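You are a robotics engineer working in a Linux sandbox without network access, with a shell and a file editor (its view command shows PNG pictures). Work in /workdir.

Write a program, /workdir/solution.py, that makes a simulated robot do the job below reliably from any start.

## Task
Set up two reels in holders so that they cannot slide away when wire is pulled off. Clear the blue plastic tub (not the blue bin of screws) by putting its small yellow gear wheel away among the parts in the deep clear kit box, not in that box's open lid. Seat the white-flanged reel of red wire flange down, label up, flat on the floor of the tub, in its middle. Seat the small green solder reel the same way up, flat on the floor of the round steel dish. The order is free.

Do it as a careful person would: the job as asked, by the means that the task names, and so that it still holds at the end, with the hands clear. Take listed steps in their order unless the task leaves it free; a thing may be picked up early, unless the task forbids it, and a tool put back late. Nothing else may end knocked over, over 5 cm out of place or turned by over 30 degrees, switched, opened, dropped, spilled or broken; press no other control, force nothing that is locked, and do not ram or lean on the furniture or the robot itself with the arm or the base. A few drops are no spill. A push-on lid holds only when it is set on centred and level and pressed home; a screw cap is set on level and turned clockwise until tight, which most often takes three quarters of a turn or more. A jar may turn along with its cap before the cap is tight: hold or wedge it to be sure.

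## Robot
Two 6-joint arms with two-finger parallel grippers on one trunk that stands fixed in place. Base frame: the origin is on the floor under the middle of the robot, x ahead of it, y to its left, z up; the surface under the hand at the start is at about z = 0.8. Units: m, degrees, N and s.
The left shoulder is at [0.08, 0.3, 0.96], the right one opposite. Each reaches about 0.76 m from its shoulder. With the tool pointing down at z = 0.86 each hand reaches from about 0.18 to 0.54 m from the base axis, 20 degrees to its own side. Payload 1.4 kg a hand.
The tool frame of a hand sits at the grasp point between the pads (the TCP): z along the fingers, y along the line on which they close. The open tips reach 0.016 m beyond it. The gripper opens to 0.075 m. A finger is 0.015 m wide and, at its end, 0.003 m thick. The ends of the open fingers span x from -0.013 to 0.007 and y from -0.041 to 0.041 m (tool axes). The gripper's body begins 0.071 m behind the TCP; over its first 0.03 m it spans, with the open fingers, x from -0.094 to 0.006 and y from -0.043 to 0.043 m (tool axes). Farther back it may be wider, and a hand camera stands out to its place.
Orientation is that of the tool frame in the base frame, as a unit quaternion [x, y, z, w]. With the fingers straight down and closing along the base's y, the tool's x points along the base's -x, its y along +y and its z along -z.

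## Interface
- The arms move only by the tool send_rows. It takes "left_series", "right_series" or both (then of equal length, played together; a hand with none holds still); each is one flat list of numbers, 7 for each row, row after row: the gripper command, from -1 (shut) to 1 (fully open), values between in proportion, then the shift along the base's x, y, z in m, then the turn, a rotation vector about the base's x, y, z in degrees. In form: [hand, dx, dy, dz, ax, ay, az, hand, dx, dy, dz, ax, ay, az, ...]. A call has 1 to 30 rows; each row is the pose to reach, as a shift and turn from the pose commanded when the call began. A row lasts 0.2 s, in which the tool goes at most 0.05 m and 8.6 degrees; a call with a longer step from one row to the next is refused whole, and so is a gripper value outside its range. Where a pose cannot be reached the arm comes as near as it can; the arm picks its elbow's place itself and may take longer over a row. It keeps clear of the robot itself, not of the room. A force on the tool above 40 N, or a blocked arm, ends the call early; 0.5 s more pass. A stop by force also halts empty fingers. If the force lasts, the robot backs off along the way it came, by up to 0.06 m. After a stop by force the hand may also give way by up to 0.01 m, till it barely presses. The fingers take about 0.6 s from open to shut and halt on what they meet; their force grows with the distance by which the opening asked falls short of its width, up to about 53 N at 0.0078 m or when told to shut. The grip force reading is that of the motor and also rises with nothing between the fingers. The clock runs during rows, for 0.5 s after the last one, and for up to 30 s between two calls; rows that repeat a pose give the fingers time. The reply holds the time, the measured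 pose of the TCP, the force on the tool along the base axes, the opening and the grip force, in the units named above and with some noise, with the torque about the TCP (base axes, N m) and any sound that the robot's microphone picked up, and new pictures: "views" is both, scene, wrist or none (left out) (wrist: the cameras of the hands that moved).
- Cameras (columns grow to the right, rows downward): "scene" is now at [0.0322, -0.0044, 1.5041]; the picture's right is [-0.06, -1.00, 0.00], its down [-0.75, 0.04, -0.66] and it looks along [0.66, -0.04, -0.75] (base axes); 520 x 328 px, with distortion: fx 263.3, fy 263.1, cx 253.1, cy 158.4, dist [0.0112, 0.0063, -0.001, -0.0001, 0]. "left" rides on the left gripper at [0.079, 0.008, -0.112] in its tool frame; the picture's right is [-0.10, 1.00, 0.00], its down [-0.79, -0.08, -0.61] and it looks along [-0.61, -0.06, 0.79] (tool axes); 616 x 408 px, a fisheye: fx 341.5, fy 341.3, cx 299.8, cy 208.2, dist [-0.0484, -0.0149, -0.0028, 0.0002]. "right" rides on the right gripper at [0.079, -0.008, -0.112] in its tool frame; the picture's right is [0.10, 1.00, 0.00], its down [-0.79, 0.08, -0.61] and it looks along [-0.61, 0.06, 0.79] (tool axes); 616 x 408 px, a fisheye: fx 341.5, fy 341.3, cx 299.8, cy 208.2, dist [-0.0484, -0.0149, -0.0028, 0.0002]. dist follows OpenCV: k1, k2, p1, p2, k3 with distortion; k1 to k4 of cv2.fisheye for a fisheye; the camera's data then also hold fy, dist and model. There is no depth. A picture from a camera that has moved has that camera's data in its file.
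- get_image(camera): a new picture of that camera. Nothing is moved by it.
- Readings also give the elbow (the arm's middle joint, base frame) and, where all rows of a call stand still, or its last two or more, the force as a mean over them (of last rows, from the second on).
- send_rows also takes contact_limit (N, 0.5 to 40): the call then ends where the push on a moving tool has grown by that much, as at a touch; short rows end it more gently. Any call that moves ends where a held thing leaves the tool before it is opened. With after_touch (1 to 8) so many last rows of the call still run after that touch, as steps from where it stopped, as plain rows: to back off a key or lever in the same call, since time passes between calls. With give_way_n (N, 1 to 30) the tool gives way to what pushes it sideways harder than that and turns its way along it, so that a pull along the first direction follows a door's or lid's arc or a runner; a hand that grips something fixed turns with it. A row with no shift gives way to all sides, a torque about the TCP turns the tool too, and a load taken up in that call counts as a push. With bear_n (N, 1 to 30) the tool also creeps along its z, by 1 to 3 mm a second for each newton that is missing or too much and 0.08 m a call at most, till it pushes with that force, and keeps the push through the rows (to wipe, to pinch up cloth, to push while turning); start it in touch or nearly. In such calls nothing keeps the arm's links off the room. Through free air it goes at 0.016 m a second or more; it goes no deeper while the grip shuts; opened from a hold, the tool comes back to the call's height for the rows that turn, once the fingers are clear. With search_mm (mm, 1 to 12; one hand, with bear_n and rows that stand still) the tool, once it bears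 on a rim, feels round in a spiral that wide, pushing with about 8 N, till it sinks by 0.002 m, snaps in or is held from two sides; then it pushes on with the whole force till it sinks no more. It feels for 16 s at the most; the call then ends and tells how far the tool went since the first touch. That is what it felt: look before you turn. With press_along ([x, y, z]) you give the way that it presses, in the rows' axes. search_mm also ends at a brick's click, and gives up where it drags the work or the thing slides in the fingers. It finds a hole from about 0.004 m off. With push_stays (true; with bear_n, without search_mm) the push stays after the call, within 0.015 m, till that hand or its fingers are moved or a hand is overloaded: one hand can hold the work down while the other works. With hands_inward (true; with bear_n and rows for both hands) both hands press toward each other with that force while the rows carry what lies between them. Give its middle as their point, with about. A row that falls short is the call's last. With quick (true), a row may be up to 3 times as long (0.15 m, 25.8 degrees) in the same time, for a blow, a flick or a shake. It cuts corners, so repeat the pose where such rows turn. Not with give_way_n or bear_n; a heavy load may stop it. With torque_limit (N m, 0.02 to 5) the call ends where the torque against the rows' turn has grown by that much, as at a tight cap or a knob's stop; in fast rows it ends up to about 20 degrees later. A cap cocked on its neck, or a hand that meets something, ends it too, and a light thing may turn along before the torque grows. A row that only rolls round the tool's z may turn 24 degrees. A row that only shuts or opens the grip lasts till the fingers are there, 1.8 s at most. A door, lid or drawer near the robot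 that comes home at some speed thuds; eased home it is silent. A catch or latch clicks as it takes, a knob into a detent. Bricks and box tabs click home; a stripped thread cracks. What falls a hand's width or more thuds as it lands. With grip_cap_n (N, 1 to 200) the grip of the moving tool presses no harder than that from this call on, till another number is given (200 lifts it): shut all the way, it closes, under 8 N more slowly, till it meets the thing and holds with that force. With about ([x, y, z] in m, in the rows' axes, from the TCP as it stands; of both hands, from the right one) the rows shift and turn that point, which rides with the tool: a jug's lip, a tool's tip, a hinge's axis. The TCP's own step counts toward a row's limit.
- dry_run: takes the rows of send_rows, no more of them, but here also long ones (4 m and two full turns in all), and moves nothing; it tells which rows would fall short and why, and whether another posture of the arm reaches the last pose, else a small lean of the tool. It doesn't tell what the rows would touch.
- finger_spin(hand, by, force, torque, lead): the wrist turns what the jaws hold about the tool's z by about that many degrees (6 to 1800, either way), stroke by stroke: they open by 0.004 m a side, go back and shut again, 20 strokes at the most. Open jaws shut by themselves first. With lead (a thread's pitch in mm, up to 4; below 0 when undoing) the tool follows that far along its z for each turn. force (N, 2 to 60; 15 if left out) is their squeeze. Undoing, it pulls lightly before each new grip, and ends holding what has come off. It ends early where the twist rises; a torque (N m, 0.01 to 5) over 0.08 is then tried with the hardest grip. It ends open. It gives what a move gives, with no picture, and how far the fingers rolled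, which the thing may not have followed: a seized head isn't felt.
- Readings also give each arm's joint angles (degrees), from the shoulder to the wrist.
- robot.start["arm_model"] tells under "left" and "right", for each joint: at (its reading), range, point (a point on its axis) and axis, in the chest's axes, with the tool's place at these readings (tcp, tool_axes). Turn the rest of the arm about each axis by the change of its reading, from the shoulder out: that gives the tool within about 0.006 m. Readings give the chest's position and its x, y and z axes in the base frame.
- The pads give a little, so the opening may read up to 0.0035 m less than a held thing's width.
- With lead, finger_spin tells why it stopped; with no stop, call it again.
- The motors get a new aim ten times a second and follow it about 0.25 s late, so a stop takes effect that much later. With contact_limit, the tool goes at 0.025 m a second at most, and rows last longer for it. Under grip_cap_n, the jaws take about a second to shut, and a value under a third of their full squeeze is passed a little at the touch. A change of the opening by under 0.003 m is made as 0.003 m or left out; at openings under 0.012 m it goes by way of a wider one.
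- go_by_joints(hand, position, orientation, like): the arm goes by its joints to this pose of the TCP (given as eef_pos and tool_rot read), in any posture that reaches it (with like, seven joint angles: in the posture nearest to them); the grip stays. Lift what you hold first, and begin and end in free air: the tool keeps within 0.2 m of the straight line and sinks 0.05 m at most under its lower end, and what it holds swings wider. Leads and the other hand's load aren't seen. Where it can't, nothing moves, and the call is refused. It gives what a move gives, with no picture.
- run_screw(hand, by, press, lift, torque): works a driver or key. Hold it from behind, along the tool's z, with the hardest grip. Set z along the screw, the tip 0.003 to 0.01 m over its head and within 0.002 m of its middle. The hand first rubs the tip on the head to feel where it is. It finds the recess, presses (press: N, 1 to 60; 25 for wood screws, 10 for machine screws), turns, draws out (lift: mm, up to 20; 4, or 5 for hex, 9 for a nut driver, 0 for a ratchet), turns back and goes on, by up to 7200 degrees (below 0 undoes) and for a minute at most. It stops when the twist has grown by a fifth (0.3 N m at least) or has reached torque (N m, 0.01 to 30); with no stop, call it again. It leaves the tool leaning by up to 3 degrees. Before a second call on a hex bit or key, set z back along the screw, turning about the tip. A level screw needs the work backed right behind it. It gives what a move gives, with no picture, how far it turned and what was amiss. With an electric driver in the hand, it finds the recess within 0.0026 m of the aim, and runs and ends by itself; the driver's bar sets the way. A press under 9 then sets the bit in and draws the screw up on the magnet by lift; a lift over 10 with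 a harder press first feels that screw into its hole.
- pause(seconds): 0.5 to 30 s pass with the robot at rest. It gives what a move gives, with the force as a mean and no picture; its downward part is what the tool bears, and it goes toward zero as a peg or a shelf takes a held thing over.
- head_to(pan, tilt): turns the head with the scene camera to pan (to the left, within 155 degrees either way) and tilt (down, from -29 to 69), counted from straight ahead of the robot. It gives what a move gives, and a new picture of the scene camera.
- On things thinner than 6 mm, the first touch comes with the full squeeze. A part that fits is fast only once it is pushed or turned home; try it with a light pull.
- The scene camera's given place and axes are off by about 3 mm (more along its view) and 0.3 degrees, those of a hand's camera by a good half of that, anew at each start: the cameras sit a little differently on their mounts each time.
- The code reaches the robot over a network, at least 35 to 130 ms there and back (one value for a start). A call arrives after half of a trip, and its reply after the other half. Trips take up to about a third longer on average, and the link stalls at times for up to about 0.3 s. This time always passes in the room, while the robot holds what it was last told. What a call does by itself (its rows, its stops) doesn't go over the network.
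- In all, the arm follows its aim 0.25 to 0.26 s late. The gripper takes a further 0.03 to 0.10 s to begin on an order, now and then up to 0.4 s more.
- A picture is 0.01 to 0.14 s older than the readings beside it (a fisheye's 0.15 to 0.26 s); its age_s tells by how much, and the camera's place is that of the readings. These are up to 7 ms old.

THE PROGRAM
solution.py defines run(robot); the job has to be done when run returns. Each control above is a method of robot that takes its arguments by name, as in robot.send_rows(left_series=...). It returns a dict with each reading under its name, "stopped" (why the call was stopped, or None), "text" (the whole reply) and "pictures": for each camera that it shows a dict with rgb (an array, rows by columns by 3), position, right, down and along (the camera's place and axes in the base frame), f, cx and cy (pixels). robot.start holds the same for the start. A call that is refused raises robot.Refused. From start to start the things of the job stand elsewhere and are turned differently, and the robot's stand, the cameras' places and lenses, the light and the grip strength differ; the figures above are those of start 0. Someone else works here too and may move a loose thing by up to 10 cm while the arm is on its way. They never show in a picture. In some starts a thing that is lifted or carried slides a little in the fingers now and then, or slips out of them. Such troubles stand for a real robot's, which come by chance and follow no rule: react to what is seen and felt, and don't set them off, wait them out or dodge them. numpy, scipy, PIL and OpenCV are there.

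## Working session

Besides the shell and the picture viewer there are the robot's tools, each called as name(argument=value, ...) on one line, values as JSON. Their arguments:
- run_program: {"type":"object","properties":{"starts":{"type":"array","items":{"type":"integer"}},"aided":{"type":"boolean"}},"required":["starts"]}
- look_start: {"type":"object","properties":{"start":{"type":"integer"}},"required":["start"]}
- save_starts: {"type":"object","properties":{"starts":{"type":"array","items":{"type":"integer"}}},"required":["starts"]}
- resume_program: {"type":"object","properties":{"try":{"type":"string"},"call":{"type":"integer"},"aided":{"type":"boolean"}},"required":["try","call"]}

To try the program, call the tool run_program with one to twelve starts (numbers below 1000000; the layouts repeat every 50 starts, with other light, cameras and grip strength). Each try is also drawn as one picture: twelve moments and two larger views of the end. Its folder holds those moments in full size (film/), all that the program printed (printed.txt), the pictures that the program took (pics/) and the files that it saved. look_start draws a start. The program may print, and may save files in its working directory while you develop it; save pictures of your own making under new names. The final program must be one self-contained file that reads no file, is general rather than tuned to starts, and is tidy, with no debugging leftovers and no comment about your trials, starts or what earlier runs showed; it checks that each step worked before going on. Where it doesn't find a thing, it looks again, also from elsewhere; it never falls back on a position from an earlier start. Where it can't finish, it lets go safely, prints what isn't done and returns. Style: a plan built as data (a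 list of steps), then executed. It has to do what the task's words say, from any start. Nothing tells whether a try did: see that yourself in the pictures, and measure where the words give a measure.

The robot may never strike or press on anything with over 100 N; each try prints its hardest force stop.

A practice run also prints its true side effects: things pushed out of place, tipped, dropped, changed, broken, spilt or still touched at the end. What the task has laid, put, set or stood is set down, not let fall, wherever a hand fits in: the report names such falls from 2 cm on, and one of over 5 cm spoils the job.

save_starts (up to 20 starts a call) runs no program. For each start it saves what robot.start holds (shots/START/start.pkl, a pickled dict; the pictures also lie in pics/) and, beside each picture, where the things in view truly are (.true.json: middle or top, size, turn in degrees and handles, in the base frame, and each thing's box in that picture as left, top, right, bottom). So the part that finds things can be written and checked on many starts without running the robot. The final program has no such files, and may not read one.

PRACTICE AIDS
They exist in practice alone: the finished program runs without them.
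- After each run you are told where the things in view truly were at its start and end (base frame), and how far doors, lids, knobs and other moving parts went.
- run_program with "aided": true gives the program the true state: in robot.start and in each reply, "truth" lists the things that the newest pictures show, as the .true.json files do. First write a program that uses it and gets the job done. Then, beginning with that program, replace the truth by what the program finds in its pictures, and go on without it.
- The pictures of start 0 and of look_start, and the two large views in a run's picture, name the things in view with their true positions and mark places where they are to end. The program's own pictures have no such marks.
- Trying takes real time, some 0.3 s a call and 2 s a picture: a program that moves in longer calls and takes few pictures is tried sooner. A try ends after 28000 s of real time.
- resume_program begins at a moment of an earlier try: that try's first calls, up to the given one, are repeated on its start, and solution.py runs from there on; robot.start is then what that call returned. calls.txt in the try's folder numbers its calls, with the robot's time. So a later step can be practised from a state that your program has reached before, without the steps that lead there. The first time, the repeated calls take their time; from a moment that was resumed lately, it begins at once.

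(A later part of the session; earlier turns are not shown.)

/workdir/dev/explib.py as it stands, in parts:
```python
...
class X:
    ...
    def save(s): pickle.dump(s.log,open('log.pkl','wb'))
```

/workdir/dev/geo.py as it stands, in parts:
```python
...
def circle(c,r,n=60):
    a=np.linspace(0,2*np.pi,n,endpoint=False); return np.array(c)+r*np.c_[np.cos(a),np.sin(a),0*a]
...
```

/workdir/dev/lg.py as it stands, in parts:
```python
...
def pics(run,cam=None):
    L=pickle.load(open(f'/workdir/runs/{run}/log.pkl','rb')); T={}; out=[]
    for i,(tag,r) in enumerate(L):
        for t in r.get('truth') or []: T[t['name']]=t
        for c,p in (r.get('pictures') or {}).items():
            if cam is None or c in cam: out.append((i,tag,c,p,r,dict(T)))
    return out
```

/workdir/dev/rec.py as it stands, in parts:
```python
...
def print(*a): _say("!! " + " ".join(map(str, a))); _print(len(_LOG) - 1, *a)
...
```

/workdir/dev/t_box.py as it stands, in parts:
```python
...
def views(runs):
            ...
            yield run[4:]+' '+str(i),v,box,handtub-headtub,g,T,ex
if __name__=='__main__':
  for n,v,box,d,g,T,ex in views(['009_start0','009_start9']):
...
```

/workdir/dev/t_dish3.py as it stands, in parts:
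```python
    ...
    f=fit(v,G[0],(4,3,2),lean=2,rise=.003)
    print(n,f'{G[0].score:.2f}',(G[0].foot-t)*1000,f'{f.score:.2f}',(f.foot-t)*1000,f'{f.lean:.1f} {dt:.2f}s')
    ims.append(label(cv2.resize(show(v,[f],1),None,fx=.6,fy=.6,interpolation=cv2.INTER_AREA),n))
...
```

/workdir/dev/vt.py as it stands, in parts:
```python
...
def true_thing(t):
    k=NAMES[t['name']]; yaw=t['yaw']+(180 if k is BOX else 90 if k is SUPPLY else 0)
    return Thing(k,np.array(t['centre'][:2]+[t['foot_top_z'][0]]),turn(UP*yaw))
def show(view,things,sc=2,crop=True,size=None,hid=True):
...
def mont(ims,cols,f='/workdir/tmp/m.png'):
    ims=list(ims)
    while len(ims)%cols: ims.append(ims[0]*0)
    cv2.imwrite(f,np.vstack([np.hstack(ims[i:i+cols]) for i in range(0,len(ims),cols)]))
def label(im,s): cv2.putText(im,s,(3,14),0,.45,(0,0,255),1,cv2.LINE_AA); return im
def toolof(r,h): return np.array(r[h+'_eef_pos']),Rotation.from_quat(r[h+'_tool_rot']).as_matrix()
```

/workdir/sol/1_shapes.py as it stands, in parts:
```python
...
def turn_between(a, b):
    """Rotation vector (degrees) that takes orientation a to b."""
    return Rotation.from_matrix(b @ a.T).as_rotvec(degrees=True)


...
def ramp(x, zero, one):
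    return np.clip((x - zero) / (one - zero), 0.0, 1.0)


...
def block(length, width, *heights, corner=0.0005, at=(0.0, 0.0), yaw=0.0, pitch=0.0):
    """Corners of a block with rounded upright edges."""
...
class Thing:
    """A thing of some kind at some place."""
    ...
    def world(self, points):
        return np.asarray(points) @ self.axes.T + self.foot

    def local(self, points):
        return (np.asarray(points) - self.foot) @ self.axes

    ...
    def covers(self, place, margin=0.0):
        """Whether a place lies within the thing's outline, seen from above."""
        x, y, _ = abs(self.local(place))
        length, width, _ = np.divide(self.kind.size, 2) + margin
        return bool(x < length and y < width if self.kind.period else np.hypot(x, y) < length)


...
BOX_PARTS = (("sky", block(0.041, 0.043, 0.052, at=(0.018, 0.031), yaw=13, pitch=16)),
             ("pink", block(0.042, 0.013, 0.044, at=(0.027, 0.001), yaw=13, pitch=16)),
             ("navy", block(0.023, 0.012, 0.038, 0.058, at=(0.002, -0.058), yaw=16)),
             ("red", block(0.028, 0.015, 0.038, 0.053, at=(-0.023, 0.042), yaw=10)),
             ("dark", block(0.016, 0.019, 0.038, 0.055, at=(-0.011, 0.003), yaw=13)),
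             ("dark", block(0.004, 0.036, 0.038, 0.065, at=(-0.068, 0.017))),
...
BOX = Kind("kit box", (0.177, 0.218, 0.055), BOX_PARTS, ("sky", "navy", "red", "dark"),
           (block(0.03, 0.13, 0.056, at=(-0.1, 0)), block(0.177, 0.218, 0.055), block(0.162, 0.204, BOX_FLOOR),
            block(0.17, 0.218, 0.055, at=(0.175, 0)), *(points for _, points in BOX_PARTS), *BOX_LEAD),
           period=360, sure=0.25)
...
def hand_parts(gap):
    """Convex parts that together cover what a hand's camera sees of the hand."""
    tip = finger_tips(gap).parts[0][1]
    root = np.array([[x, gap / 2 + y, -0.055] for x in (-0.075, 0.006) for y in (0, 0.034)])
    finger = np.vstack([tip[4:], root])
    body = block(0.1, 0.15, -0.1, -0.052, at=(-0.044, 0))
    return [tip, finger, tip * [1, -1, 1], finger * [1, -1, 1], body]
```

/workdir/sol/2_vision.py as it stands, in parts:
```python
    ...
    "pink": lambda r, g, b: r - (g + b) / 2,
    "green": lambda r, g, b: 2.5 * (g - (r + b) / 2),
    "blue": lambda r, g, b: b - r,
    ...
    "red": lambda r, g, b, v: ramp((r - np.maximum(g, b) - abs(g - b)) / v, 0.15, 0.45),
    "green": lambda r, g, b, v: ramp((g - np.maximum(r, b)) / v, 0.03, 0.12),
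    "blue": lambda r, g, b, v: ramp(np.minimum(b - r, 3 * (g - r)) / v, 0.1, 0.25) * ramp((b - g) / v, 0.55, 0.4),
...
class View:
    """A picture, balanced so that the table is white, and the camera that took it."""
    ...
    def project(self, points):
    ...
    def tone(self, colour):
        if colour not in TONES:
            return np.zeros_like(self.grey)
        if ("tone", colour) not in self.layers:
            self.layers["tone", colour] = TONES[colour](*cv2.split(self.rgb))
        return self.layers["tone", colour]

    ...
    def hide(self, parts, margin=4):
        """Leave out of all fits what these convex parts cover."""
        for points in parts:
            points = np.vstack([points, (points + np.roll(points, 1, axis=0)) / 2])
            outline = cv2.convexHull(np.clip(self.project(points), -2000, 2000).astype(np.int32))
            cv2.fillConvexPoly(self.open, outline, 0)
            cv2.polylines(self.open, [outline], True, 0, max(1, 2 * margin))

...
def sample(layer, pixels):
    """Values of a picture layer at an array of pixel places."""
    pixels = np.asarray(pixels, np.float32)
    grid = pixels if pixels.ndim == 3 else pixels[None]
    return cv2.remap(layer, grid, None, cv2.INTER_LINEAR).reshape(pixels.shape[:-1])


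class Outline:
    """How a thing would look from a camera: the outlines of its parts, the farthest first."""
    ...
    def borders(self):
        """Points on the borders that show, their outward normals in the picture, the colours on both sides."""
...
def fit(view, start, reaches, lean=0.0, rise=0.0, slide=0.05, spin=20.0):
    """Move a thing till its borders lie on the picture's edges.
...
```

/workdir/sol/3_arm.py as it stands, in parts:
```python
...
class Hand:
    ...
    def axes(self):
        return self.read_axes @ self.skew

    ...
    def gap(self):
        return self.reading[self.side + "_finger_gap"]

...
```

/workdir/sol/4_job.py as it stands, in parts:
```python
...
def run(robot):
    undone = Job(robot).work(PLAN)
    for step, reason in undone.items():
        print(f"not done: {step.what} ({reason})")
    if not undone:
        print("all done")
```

```bash
cd /workdir && cat > dev/t_box2.py <<'EOF'
exec(open('/workdir/dev/t_box.py').read().split("if __name__")[0])
P={}
for n,v,box,d,g,T,ex in views(['009_start0','009_start9']):
    tb=true_thing(T['deep kit box'])
    for k,t in T.items():
        if 'centre' in t and tb.covers(np.array(t['centre']),.02) and k!='gear wheel': P.setdefault(k,[]).append((tb.local(t['centre']),t.get('size'),(t.get('yaw') or 0)-T['deep kit box']['yaw']-180,np.array(t.get('foot_top_z',[0,0]))))
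for k,l in P.items(): print(k,len(l),np.median([a[0] for a in l],0)*1000,np.ptp([a[0] for a in l],axis=0)*1000,l[0][1],round(l[0][2]%180),l[0][3]*1000-800)
ims=[]
for n,v,box,d,g,T,ex in list(views(['009_start0','009_start9']))[0:9:2][:4]:
    ims.append(label(show(v,[],2,hid=False)[:420,150:1080].copy(),n))
mont(ims,2)
EOF
python3 dev/t_box2.py
```

```text
deep kit box 10 [ 0.  0. 27.] [0. 0. 0.] [0.177, 0.218, 0.055] 0 [ 0. 55.]
servo plug 10 [-89.4 -40.3  57. ] [1.8 1.7 0. ] [0.014, 0.008, 0.003] 10 [55. 59.]
servo lead 10 [-26.1 -66.5  63. ] [0.9 0.4 0. ] None 23 [-800 -800]
thumb stick 10 [-50.   17.9  51. ] [1.3 0.9 0. ] None 23 [-800 -800]
joystick module 10 [-63.9  17.4  51. ] [0.9 1.3 0. ] [0.036, 0.027, 0.013] 90 [38. 65.]
deep kit box catch 9 [-104.4  -43.2   54. ] [0.4 0.9 0. ] None 23 [-800 -800]
servo horn 10 [ -3.4 -61.2  66. ] [1.3 0.9 0. ] None 23 [-800 -800]
relay 10 [-10.5   4.   46. ] [1.3 1.3 0. ] [0.016, 0.019, 0.017] 13 [38. 55.]
harness wire 10 [ -9.1 -45.1  40. ] [1.8 1.3 0. ] None 23 [-800 -800]
servo 10 [  1.4 -57.   51. ] [1.3 0.9 0. ] [0.032, 0.012, 0.026] 16 [38. 64.]
buzzer 6 [-26.5  42.   46. ] [1.8 1.3 0. ] [0.03, 0.016, 0.017] 13 [38. 55.]
jumper wire packet 4 [  2.8 -55.3  29. ] [0. 0. 0.] [0.158, 0.096, 0.017] 0 [21. 38.]
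membrane keypad 1 [21.7 10.3 48. ] [0. 0. 0.] [0.07, 0.096, 0.003] 13 [37. 60.]
```

View /workdir/tmp/m.png

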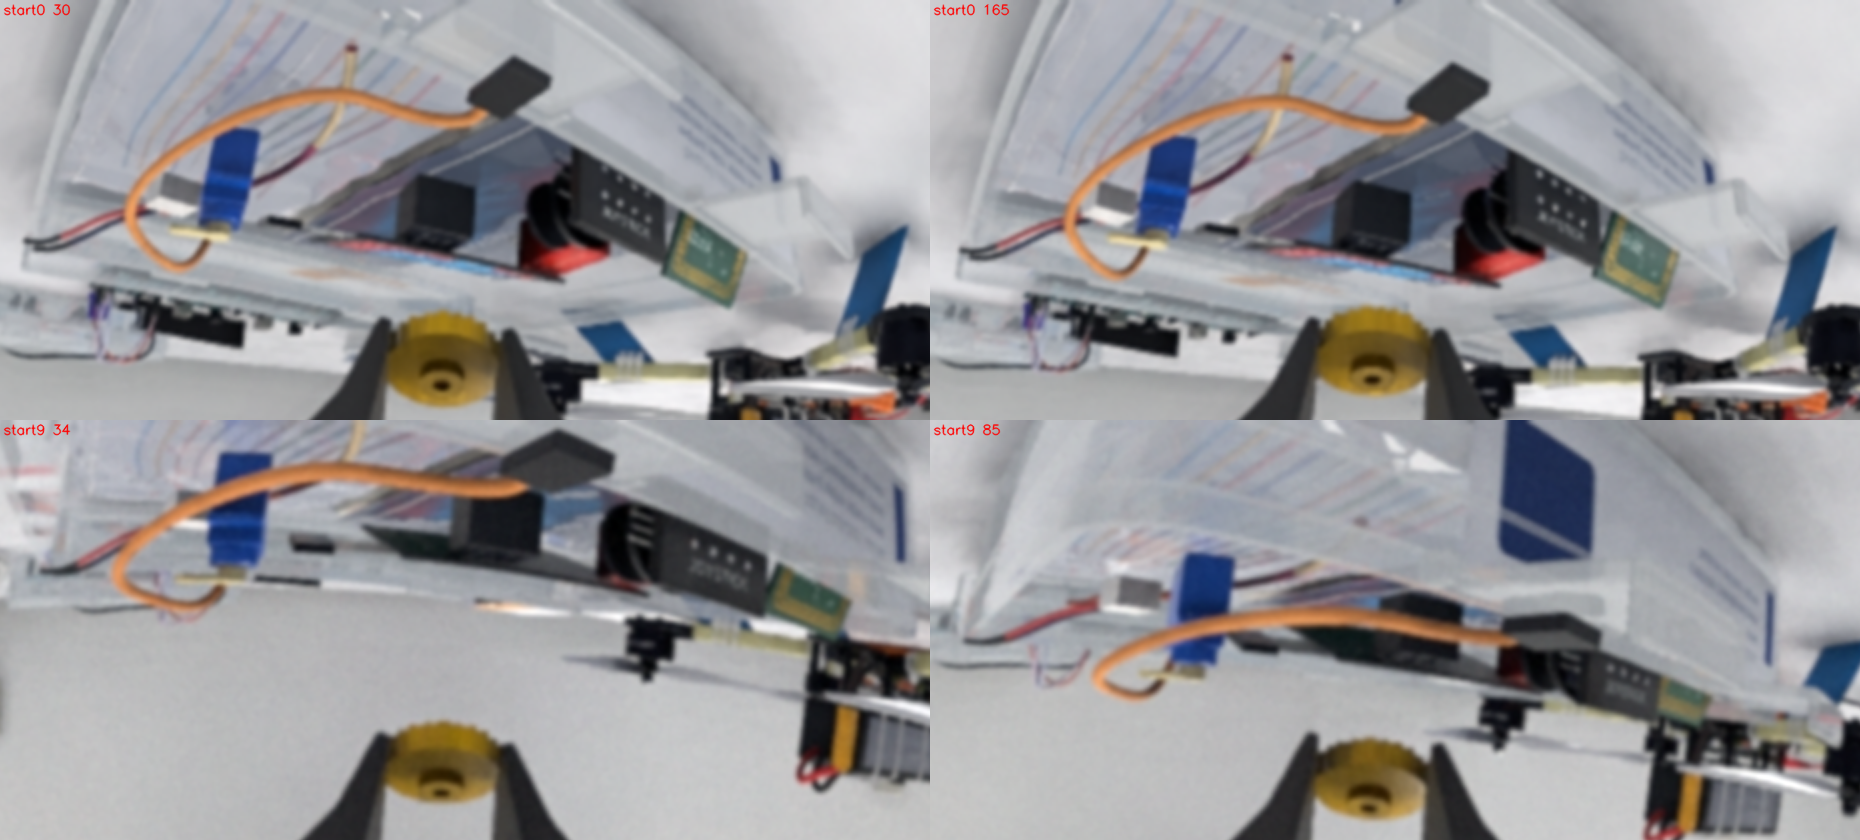

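```bash
cd /workdir && cat dev/lg.py | head -20; cat > dev/t_box3.py <<'EOF'
exec(open('/workdir/dev/t_box.py').read().split("if __name__")[0])
ims=[]
for run in('003_start0','004_start1','004_start2','004_start4','004_start9'):
    for i,tag,c,p,r,T in pics(run,('left','right')):
        if 'box' in str(tag):
            v=View(p); print(run,i,tag,c,v.eye*1000); 
            if 'deep kit box' in T: ims.append(label(show(v,[true_thing(T['deep kit box'])],1,hid=False)[:280],run+' '+str(i)))
mont(ims[:12],3)
EOF
python3 dev/t_box3.py
```

```text
import pickle,glob
def pics(run,cam=None):
    L=pickle.load(open(f'/workdir/runs/{run}/log.pkl','rb')); T={}; out=[]
    for i,(tag,r) in enumerate(L):
        for t in r.get('truth') or []: T[t['name']]=t
        for c,p in (r.get('pictures') or {}).items():
            if cam is None or c in cam: out.append((i,tag,c,p,r,dict(T)))
    return out
003_start0 18 box right [ 478.9 -182.8 1039.1]
003_start0 20 box right [ 533.1 -165.8  980.2]
003_start0 22 box right [ 507.7 -178.   955. ]
003_start0 24 box right [ 550.8 -166.3  934.7]
004_start1 19 box right [ 519.3 -140.7  978.4]
004_start1 21 box right [ 535.7 -143.2  930.8]
004_start2 19 box right [ 568.9 -142.9  933.7]
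004_start2 21 box right [ 580.  -141.2  906.6]
004_start4 19 box right [ 536.3 -181.6  993.3]
004_start4 21 box right [ 532.5 -184.1  926.1]
004_start9 19 box right [ 579.2 -101.   929.7]
004_start9 21 box right [583.6 -99.4 887.2]
```

View /workdir/tmp/m.png

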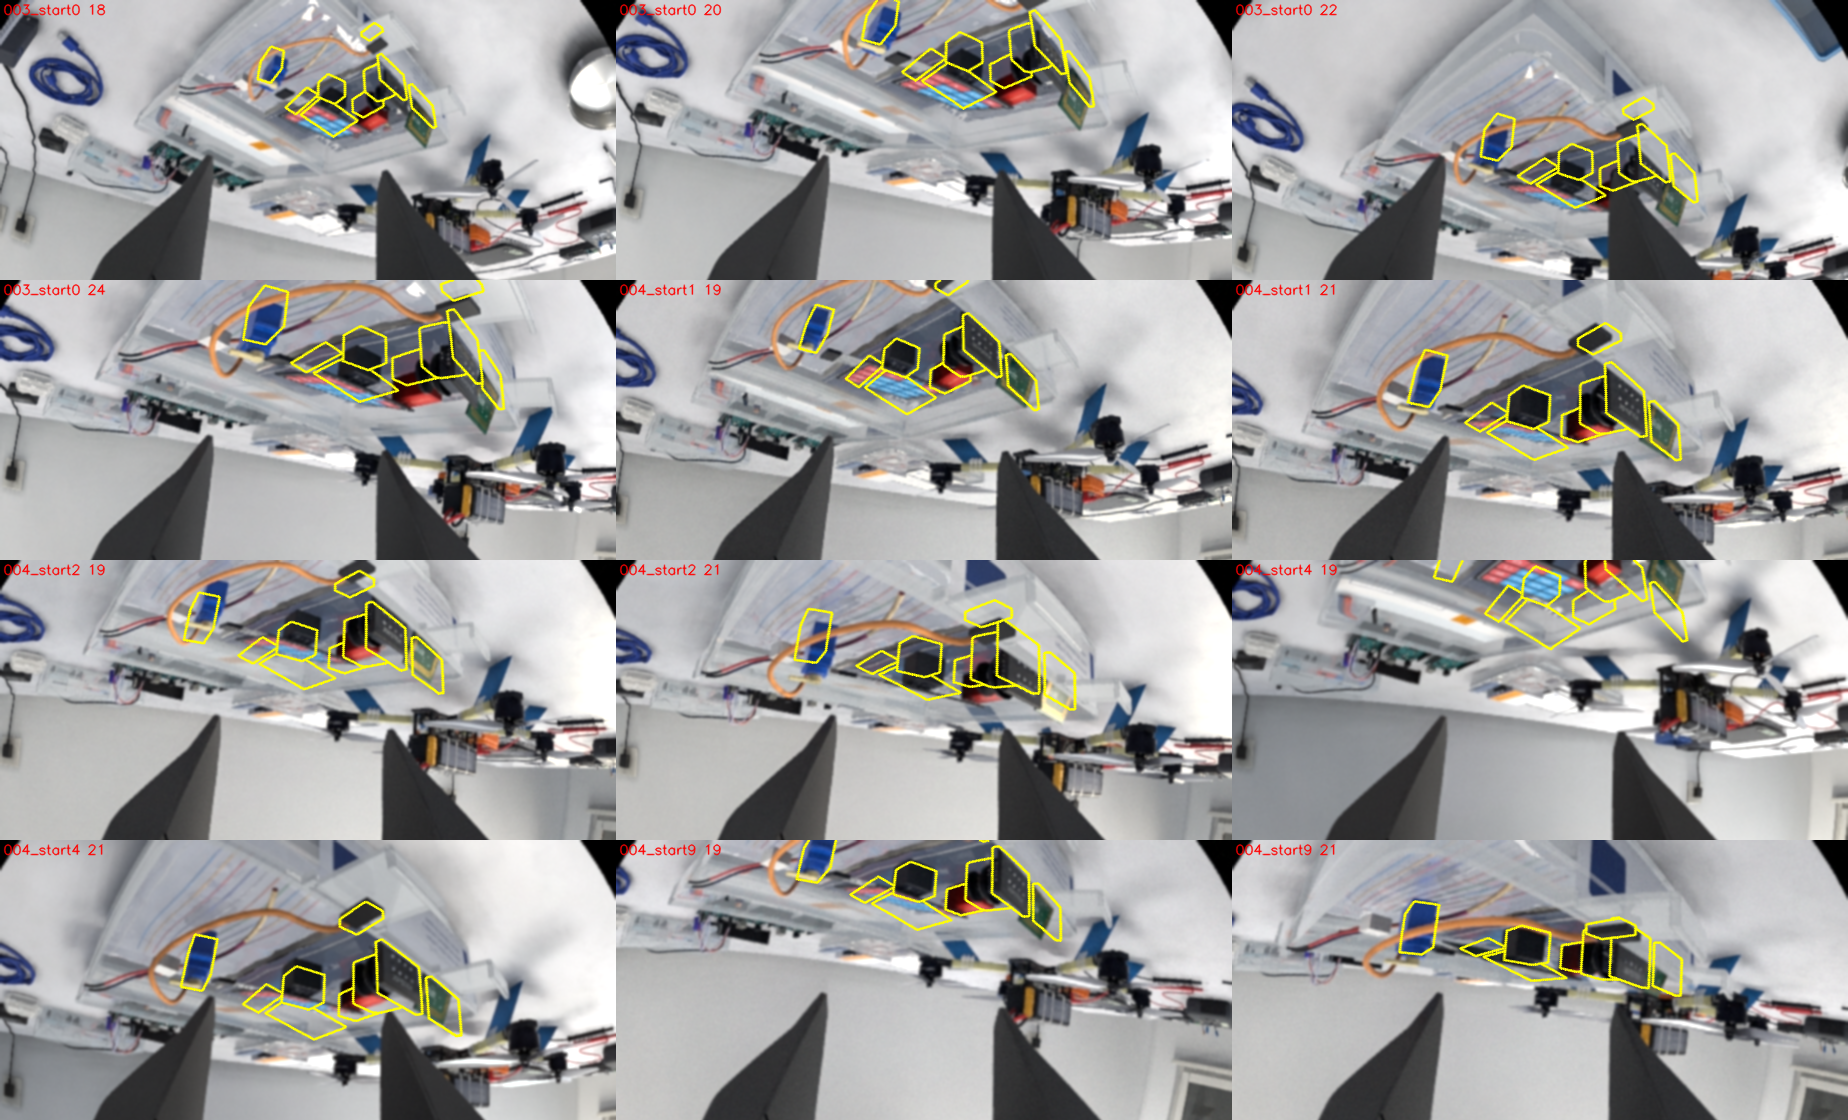

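```bash
cd /workdir && cat > dev/t_box4.py <<'EOF'
exec(open('/workdir/dev/t_box.py').read().split("if __name__")[0])
def allviews():
    V=[]
    for run in('003_start0','004_start1','004_start2','004_start4','004_start9'):
        for i,tag,c,p,r,T in pics(run,('left','right')):
            if 'box' in str(tag):
                P,R=toolof(r,c); v=View(p); v.hide([q@R.T+P for q in hand_parts(r[c+'_finger_gap'])]); V.append((run[4:]+' '+str(i),v,true_thing(T['deep kit box']),None))
    for n,v,box,d,g,T,ex in views(['009_start0','009_start9']):
        tb=true_thing(T['deep kit box']); V.append((n,v,box,(g.world([0,0,.005]),tb.local(T['gear wheel']['centre']),d,tb)))
    return V
if __name__=='__main__':
  K=replace(BOX,marks=("navy","dark","green","red","sky"))
  out=[];ims=[]
  for n,v,b,x in allviews():
    if x: b=replace(x[3],foot=x[0]-x[3].axes@x[1])
    b=replace(b,kind=K)
    F=[fit(v,replace(b,foot=b.foot+v.axes@[dx,dy,0]),(16,12,8,4,2,2),lean=3,rise=.008,slide=.008,spin=3) for dx in(-.01,0,.01) for dy in (-.012,0,.012)]
    f=max(F,key=lambda t:t.score); out.append((f.foot,f.axes,f.score))
    print(n,f'{f.score:.2f}',(f.foot-b.foot)*1000,turn_between(b.axes,f.axes),(f.local(x[0])-x[1])*1000 if x else '')
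    ims.append(label(show(v,[f],1,hid=False)[:250,60:560].copy(),n))
  pickle.dump(out,open('/workdir/tmp/boxposes.pkl','wb')); mont(ims,4)
EOF
python3 dev/t_box4.py
```

```text
start0 18 0.67 [ 4.6  6.6 10. ] [ 3.1 -0.6 -1.1] 
start0 20 0.71 [-0.1  5.7 12.4] [4.  0.1 0.9] 
start0 22 0.54 [ 7.8  0.2 10.2] [ 4.8 -1.1 -2.3] 
start0 24 0.64 [ 3.1  2.  11.8] [ 4.1 -0.8  0. ] 
start1 19 0.69 [ 1.4 -1.  -0.4] [ 0.2 -0.3  2.1] 
start1 21 0.62 [ 3.2  2.5 -1. ] [ 0.9 -0.5 -0.5] 
start2 19 0.58 [  4.2   7.2 -13.1] [ 4.   0.7 -0.4] 
start2 21 0.51 [4.6 6.  7.6] [ 1.8 -1.8  0.5] 
start4 19 0.01 [-4.3  5.   1.1] [-1.9 -2.   2.1] 
start4 21 0.53 [ 3.2  0.1 -8. ] [ 0.9  1.1 -2.1] 
start9 19 0.67 [ 2.3  0.9 -3.8] [ 1.9  0.6 -2.5] 
start9 21 0.57 [ 1.3 -3.2  1.2] [-0.5 -0.5 -2.9] 
start0 30 0.49 [-11.2   2.4   2.6] [-1.1  3.1  0.2] [ 7.2 -1.4 -4.7]
start0 65 0.60 [ 4.9  0.  -1. ] [-0.3  1.5 -3. ] [-5.7 -5.9 -0.3]
start0 165 0.45 [ 5.5 -0.8  0.5] [ 1.4  0.4 -3.4] [-5.6 -2.6 -0.9]
start0 216 0.61 [ 7.4 -2.9  0.4] [-0.2 -1.1 -3.9] [-4.5 -3.3  0.7]
start9 34 0.24 [ 7.5 -1.8  4.9] [-0.5 -0.3 -3.7] [-5.5 -3.9 -4.7]
start9 79 0.61 [5.2 3.1 3.5] [ 0.4  1.1 -2.8] [-4.6 -6.5 -4.1]
start9 85 0.38 [2.2 1.2 4.7] [-0.6  2.8 -1.5] [-4.1 -5.4 -7.1]
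start9 204 0.58 [1.1 2.7 2.4] [ 0.6  2.  -2.6] [-2.7 -4.6 -3.4]
start9 271 0.50 [10.1  5.1  4.8] [ 0.8 -0.7  0.1] [-6.7 -6.8 -4.2]
start9 309 0.59 [7.  6.4 5.1] [ 1.   0.5 -2. ] [-4.6 -8.2 -5.1]
```

View /workdir/tmp/m.png

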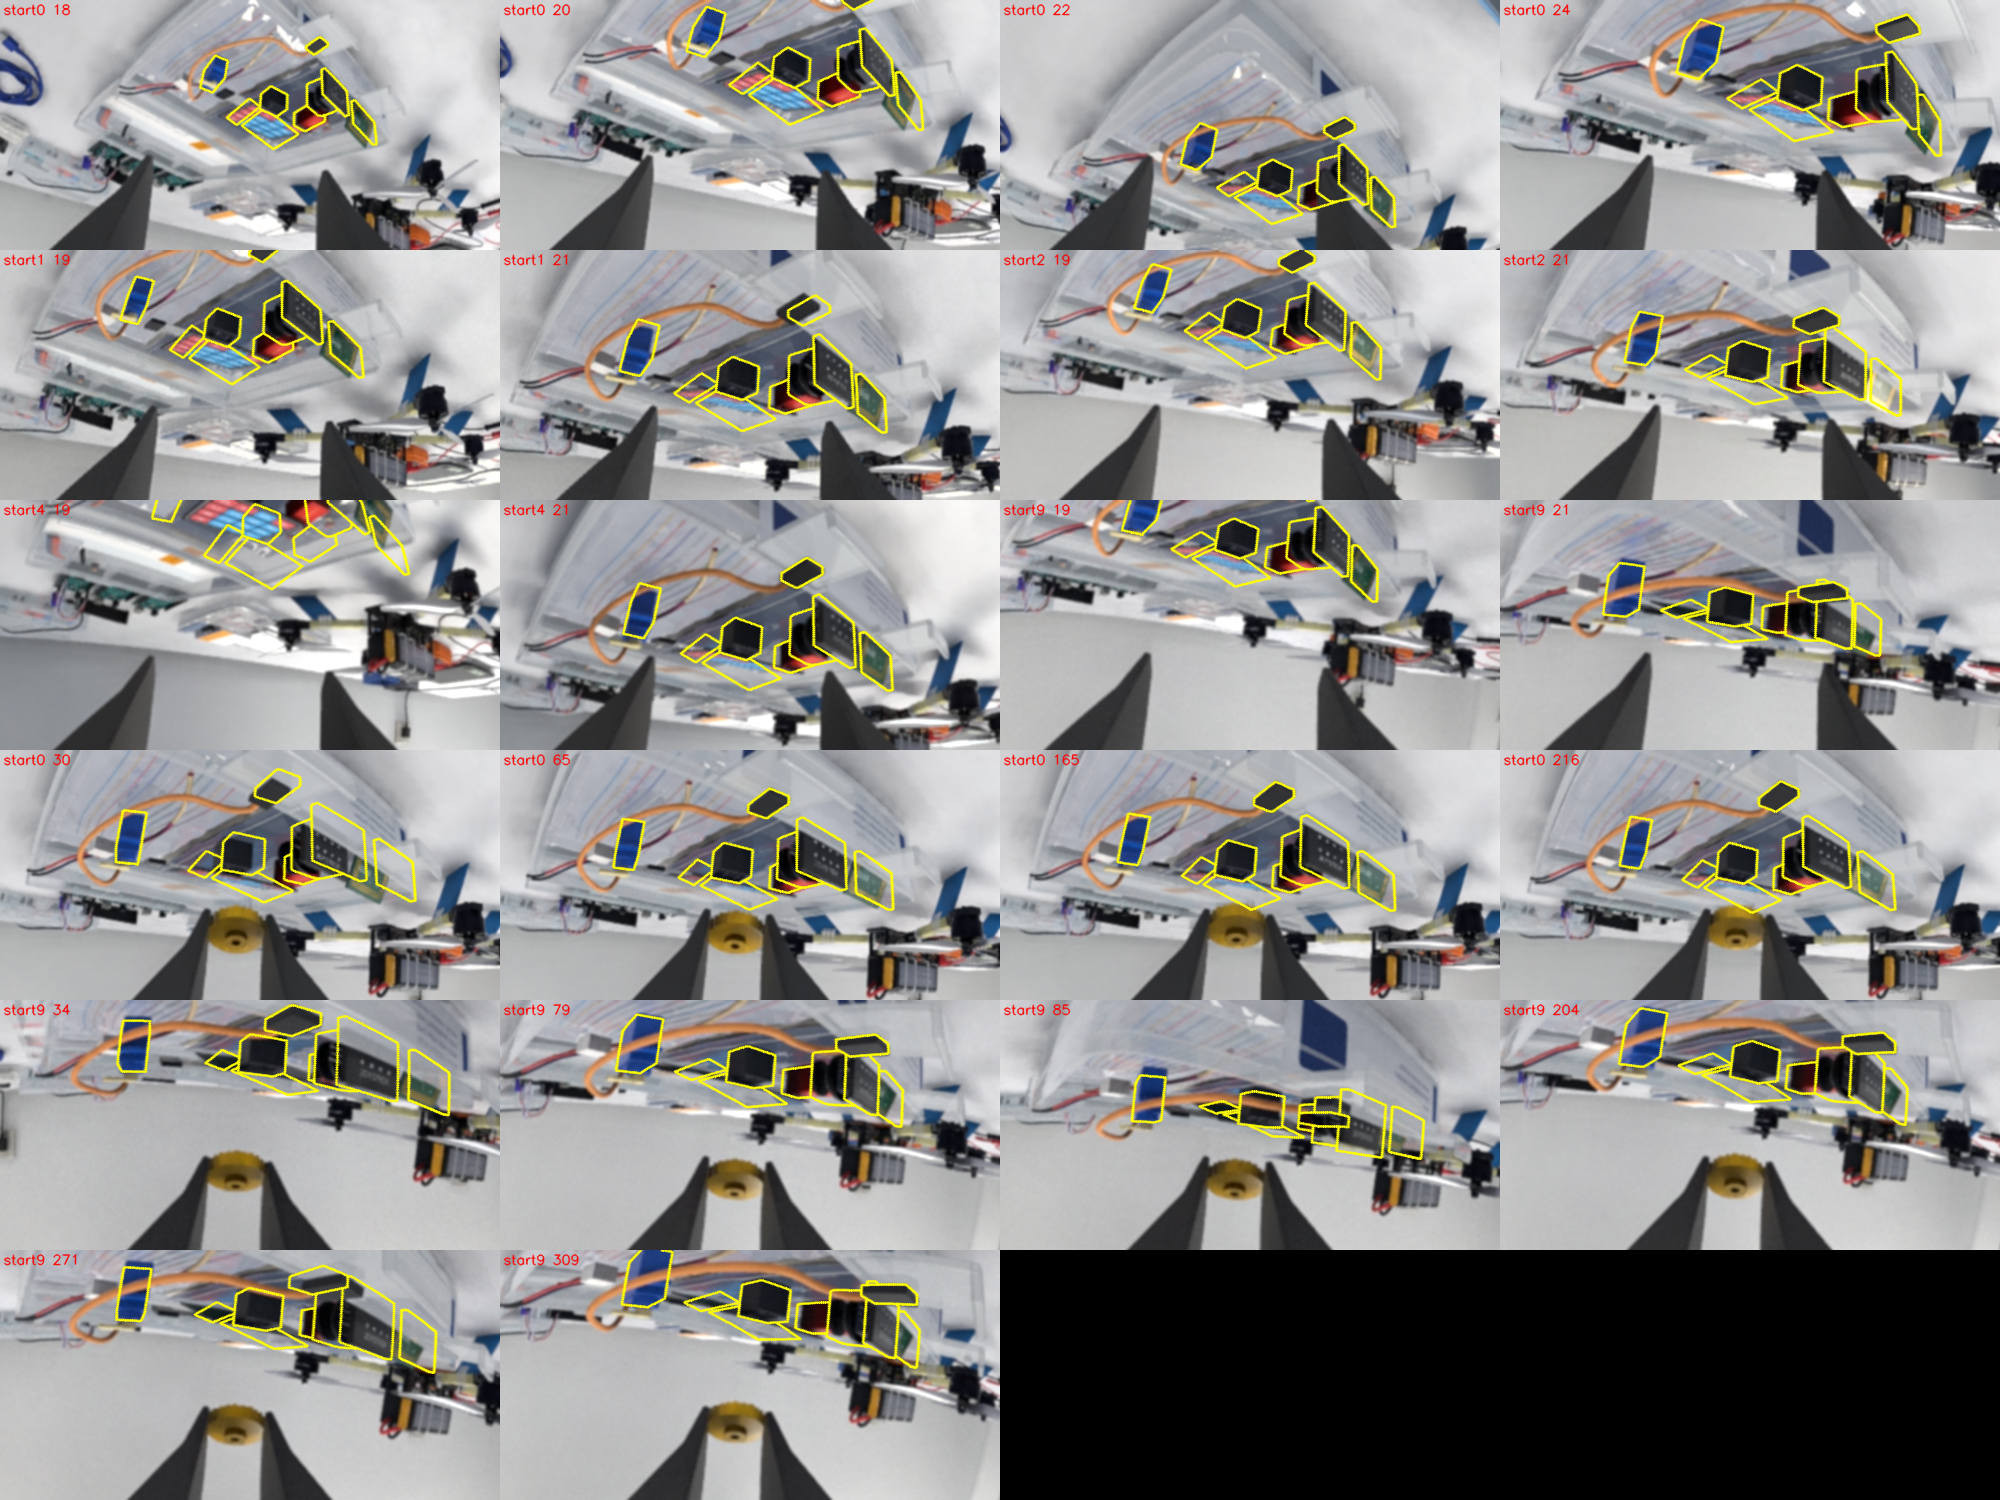

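```bash
cd /workdir && cat > dev/t_box5.py <<'EOF'
exec(open('/workdir/dev/t_box4.py').read().rsplit("if __name__",1)[0])
from scipy.optimize import least_squares
from scipy.interpolate import CubicSpline
from scipy.spatial import cKDTree
V=allviews(); P=pickle.load(open('/workdir/tmp/boxposes.pkl','rb'))
D=[]
for (n,v,b,x),(foot,axes,s) in zip(V,P):
    if s<.5: continue
    r,g,bb=cv2.split(v.rgb); o=ramp(np.minimum(r-g,1.5*(g-bb))/(v.grey+.08),.08,.25)*v.open
    th=Thing(BOX,foot,axes); px=v.project(th.world([[-.08,-.045,.058],[-.06,-.06,.06],[-.03,-.075,.065],[0,-.08,.07],[.03,-.07,.07],[.02,-.055,.06]]))
    m=np.zeros(o.shape,np.uint8); cv2.polylines(m,[px.astype(np.int32)],False,1,50)
    mask=((o>.5)&(m>0)).astype(np.uint8); k,lab,st,_=cv2.connectedComponentsWithStats(mask); big=1+st[1:,4].argmax()
    ys,xs=np.nonzero(lab==big); D.append((n,v,th,np.c_[xs,ys].astype(float)[::3]))
C0=np.array([[-.082,-.041,.057],[-.07,-.046,.059],[-.055,-.06,.06],[-.035,-.072,.062],[-.01,-.079,.066],[.012,-.076,.07],[.025,-.066,.069],[.022,-.056,.062]])
t=np.linspace(0,len(C0)-1,300)
def res(z):
    C=z[:24].reshape(-1,3); cur=CubicSpline(np.arange(len(C)),C)(t); R=[]
    for k,(n,v,th,pts) in enumerate(D):
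        px=v.project(th.world(cur))+z[24+2*k:26+2*k]
        R.append(cKDTree(px).query(pts)[0]/np.sqrt(len(pts))*4); R.append(z[24+2*k:26+2*k]/2)
    return np.concatenate(R+[(C-C0).ravel()*30,np.diff(np.linalg.norm(np.diff(C,axis=0),axis=1))*200,(C[0]-C0[0])*1000])
z=least_squares(res,np.r_[C0.ravel(),np.zeros(2*len(D))],x_scale=np.r_[np.full(24,.001),np.ones(2*len(D))],loss='soft_l1',max_nfev=40).x
C=z[:24].reshape(-1,3); print(C*1000); print(z[24:].reshape(-1,2).T); np.save('/workdir/tmp/lead.npy',C)
cur=CubicSpline(np.arange(len(C)),C)(t[::6]); ims=[]
for n,v,th,pts in D[::2]:
    im=show(v,[],1.5,hid=False)
    for u in (v.project(th.world(cur))+.5)*1.5-.5: cv2.circle(im,(int(u[0]),int(u[1])),1,(255,0,0),-1)
    ims.append(label(im[:330,120:720].copy(),n))
mont(ims,3)
EOF
python3 dev/t_box5.py
```

```text
[[-84.1 -41.4  59.8]
 [-69.9 -49.3  57.6]
 [-64.6 -65.5  58. ]
 [-39.2 -78.4  60.3]
 [-15.  -84.8  65.2]
 [  6.7 -77.   69. ]
 [ 25.5 -59.2  68.5]
 [  9.6 -59.1  53.7]]
[[ 0.5  2.9  0.5  0.8  0.1 -4.7  0.2 -0.5 -2.3 -2.9 -2.5 -1.1  0.8  1.1  1.  -2.   0.2]
 [-1.6 -3.7  0.1 -1.3 -1.8  2.5  3.  -0.1  3.5  1.2 -2.1 -0.   3.1 -0.3 -0.4 -0.6 -1.5]]
```

View /workdir/tmp/m.png

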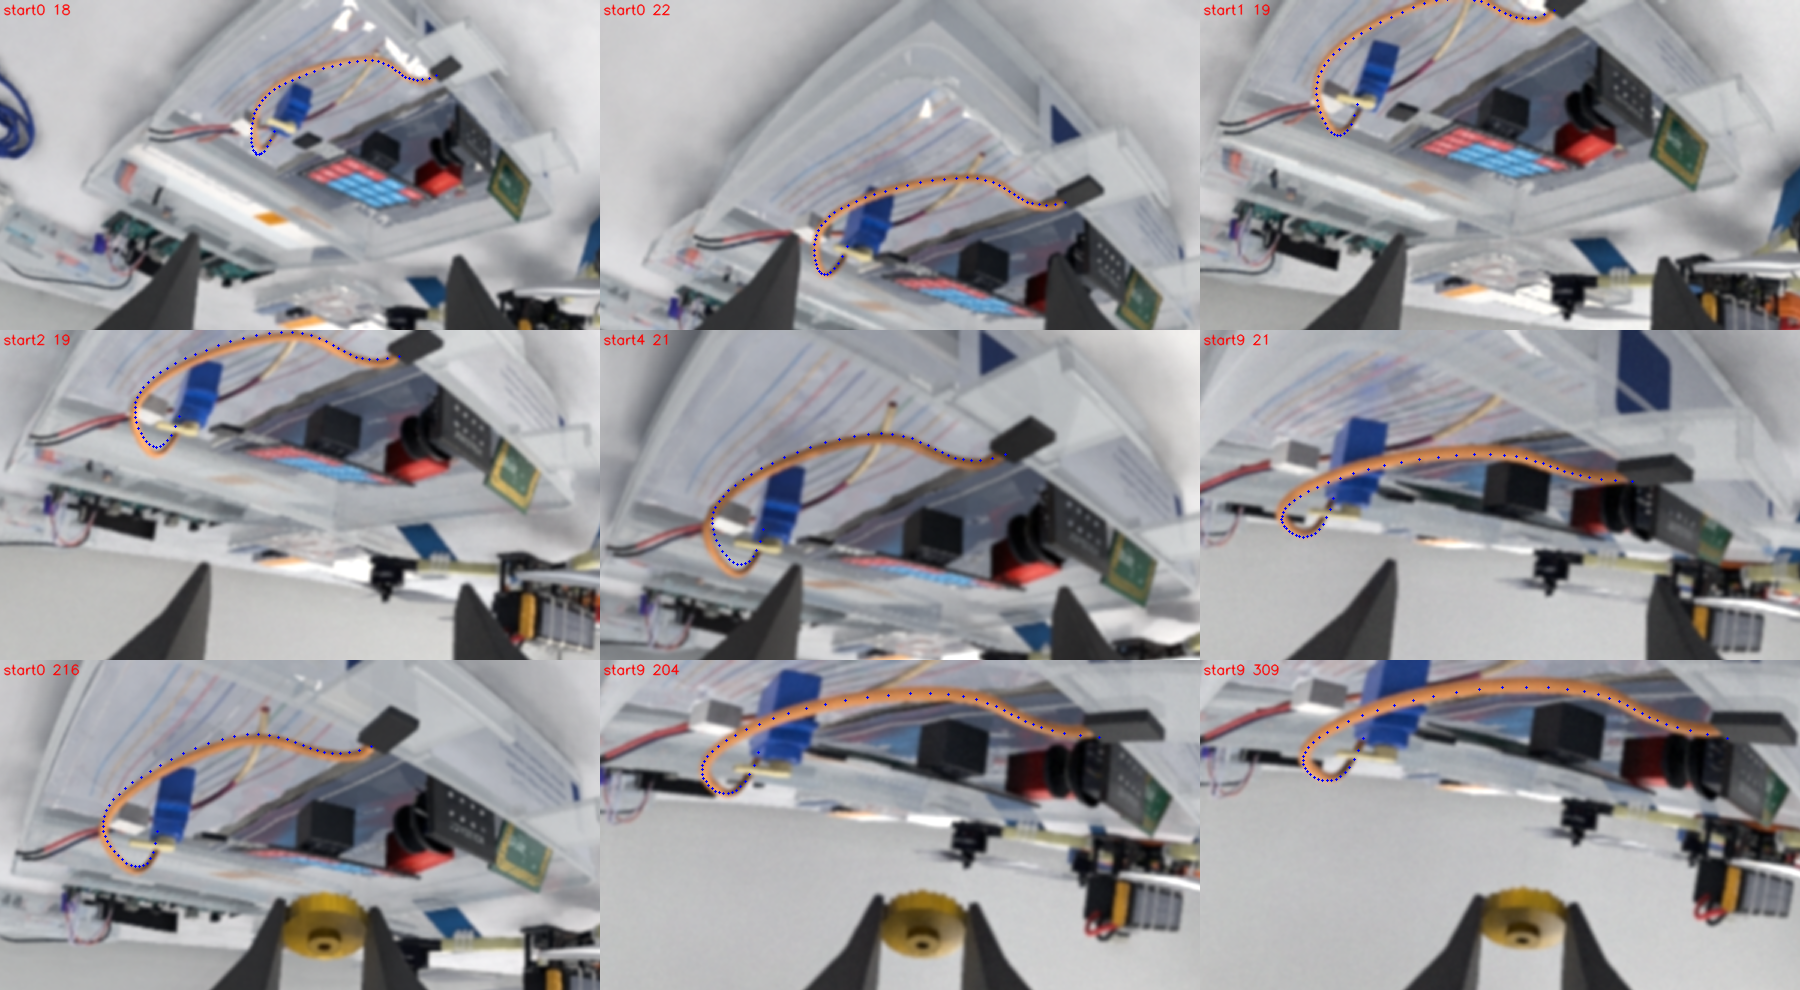

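```bash
cd /workdir && python3 - <<'EOF'
def sub(f,a,b):
    s=open(f).read(); assert s.count(a)==1,(f,a,s.count(a)); open(f,'w').write(s.replace(a,b))
V='sol/2_vision.py'
sub(V,'''    "green": lambda r, g, b: 2.5''','''    "orange": lambda r, g, b: r - b,
    "green": lambda r, g, b: 2.5''')
sub(V,'''    "green": lambda r, g, b, v:''','''    "orange": lambda r, g, b, v: ramp(np.minimum(r - g, 1.5 * (g - b)) / v, 0.08, 0.25),
    "green": lambda r, g, b, v:''')
EOF
cat > dev/t_box6.py <<'EOF'
exec(open('/workdir/dev/t_box4.py').read().rsplit("if __name__",1)[0])
from scipy.optimize import least_squares
from scipy.interpolate import CubicSpline
V=allviews(); P=pickle.load(open('/workdir/tmp/boxposes.pkl','rb'))
C=np.load('/workdir/tmp/lead.npy'); L=CubicSpline(np.arange(8),C)([0.1,1,2,2.5,3.1,4,4.8,5.5,6.1])
oct_=np.vstack([np.eye(3),-np.eye(3)])*.0014
# at, size(l,w,z0,z1), yaw
Q=dict(navy=[.002,-.058,.023,.012,.038,.058,16],red=[-.023,.042,.028,.015,.038,.053,10],relay=[-.0105,.004,.016,.019,.038,.055,13],
 board=[-.068,.017,.004,.036,.038,.065,0],stick=[-.054,.017,.02,.022,.04,.062,0],plug=[-.0894,-.0403,.014,.008,.0555,.0585,10],green=[-.066,.072,.002,.036,.040,.061,0])
col=dict(navy='navy',red='red',relay='dark',board='dark',stick='dark',plug='dark',green='green')
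def parts(Q,L):
    return tuple((col[k],block(q[2],q[3],q[4],q[5],at=q[:2],yaw=q[6],corner=.004 if k=='stick' else .0004)) for k,q in Q.items())+tuple(('orange',np.vstack([a+oct_,b+oct_])) for a,b in zip(L,L[1:]))
def kind(Q,L): return replace(BOX,parts=parts(Q,L)+BOX_PARTS[:2],marks=("navy","dark","green","red","sky","orange"))
poses=[Thing(BOX,f,a,s) for f,a,s in P]
def energy(K,idx,colour):
    # mean edge strength along the borders of a colour
    e=0
    for i in idx:
        v=V[i][1]; th=replace(poses[i],kind=K)
        for pts,n,a,b in Outline(v,th).borders():
            if a==colour and b!=a:
                px=v.project(pts); ok=sample(v.open,px)>.99; t=v.tone(a)-v.tone(b)
                e+=np.clip((sample(t,px-1.2*n)-sample(t,px+1.2*n))*ok,-.05,.15).sum()/len(pts)*min(len(pts),30)
    return e
for it in range(3):
    K=kind(Q,L)
    for i,(n,v,b,x) in enumerate(V):
        if poses[i].score>.1:
            F=[fit(v,replace(poses[i],kind=K,foot=poses[i].foot+v.axes@[dx,0,0]),(12,8,4,2,2),lean=3,rise=.008,slide=.008,spin=3) for dx in ((-.005,0,.005) if it==0 else (0,))]
            poses[i]=max(F,key=lambda t:t.score)
    E=np.array([(poses[i].local(x[0])-x[1])*1000 for i,(n,v,b,x) in enumerate(V) if x]); print('err',E.mean(0),E.std(0),[round(p.score,2) for p in poses])
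    idx=[i for i,p in enumerate(poses) if p.score>.5][::2]
    for k in('green','navy','red','board','stick'):
        for j,st in ((0,.002),(1,.002),(3,.003),(4,.002),(5,.002),(6,6)):
            if k in('navy','board','stick') and j==6: continue
            best=energy(kind(Q,L),idx,col[k]); 
            for s in(st,-st,st/2,-st/2):
                q=dict(Q); q[k]=list(Q[k]); q[k][j]+=s; e=energy(kind(q,L),idx,col[k])
                if e>best: best=e; Q=q
    print({k:np.round(np.array(q)*[*[1000]*6,1],1).tolist() for k,q in Q.items()})
print(np.round(L*1000,1).tolist())
ims=[label(show(V[i][1],[replace(poses[i],kind=kind(Q,L))],1.5,hid=False)[:330,120:800].copy(),V[i][0]) for i in (1,3,7,11,12,16,18,20,21)]; mont(ims,3)
EOF
time python3 dev/t_box6.py
```

```text
err [-4.9 -4.6 -3. ] [2.8 1.9 1.7] [0.73, 0.8, 0.78, 0.74, 0.72, 0.74, 0.71, 0.66, 0.01, 0.77, 0.72, 0.67, 0.73, 0.71, 0.74, 0.72, 0.61, 0.68, 0.53, 0.66, 0.67, 0.69]
{'navy': [1.0, -58.0, 23.0, 12.0, 38.0, 58.0, 16.0], 'red': [-20.0, 44.0, 28.0, 15.0, 37.0, 53.0, 4.0], 'relay': [-10.5, 4.0, 16.0, 19.0, 38.0, 55.0, 13.0], 'board': [-69.0, 17.0, 4.0, 34.5, 38.0, 64.0, 0.0], 'stick': [-56.0, 15.0, 20.0, 19.0, 43.0, 60.0, 0.0], 'plug': [-89.4, -40.3, 14.0, 8.0, 55.5, 58.5, 10.0], 'green': [-63.0, 71.0, 2.0, 33.0, 38.0, 62.0, 0.0]}
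err [-5.  -4.7 -2.7] [0.8 1.6 1.7] [0.72, 0.7, 0.76, 0.7, 0.75, 0.78, 0.74, 0.69, 0.01, 0.77, 0.7, 0.71, 0.69, 0.7, 0.71, 0.78, 0.61, 0.68, 0.57, 0.69, 0.67, 0.66]
{'navy': [1.0, -58.0, 23.0, 12.0, 38.0, 58.0, 16.0], 'red': [-17.0, 44.0, 28.0, 15.0, 38.0, 54.0, -2.0], 'relay': [-10.5, 4.0, 16.0, 19.0, 38.0, 55.0, 13.0], 'board': [-69.0, 18.0, 4.0, 34.5, 38.0, 64.0, 0.0], 'stick': [-56.0, 14.0, 20.0, 20.5, 46.0, 60.0, 0.0], 'plug': [-89.4, -40.3, 14.0, 8.0, 55.5, 58.5, 10.0], 'green': [-62.0, 72.0, 2.0, 34.5, 38.0, 62.0, 0.0]}
err [-5.2 -4.9 -2.4] [0.7 1.6 1.8] [0.72, 0.71, 0.77, 0.69, 0.75, 0.78, 0.73, 0.69, 0.01, 0.76, 0.63, 0.72, 0.72, 0.74, 0.73, 0.78, 0.59, 0.69, 0.56, 0.71, 0.68, 0.67]
{'navy': [1.0, -58.0, 23.0, 12.0, 39.0, 59.0, 16.0], 'red': [-15.0, 43.0, 28.0, 15.0, 39.0, 54.0, 1.0], 'relay': [-10.5, 4.0, 16.0, 19.0, 38.0, 55.0, 13.0], 'board': [-69.0, 19.0, 4.0, 34.5, 38.0, 64.0, 0.0], 'stick': [-56.0, 15.0, 20.0, 20.5, 46.0, 60.0, 0.0], 'plug': [-89.4, -40.3, 14.0, 8.0, 55.5, 58.5, 10.0], 'green': [-62.0, 73.0, 2.0, 34.5, 38.0, 62.0, 0.0]}
[[-81.0, -41.4, 59.4], [-69.9, -49.3, 57.6], [-64.6, -65.5, 58.0], [-53.5, -72.6, 58.8], [-36.5, -79.4, 60.7], [-15.0, -84.8, 65.2], [2.2, -79.8, 68.4], [18.0, -68.0, 69.8], [26.2, -57.9, 67.8]]
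real	1m47.044s
user	1m46.621s
sys	0m0.568s
```

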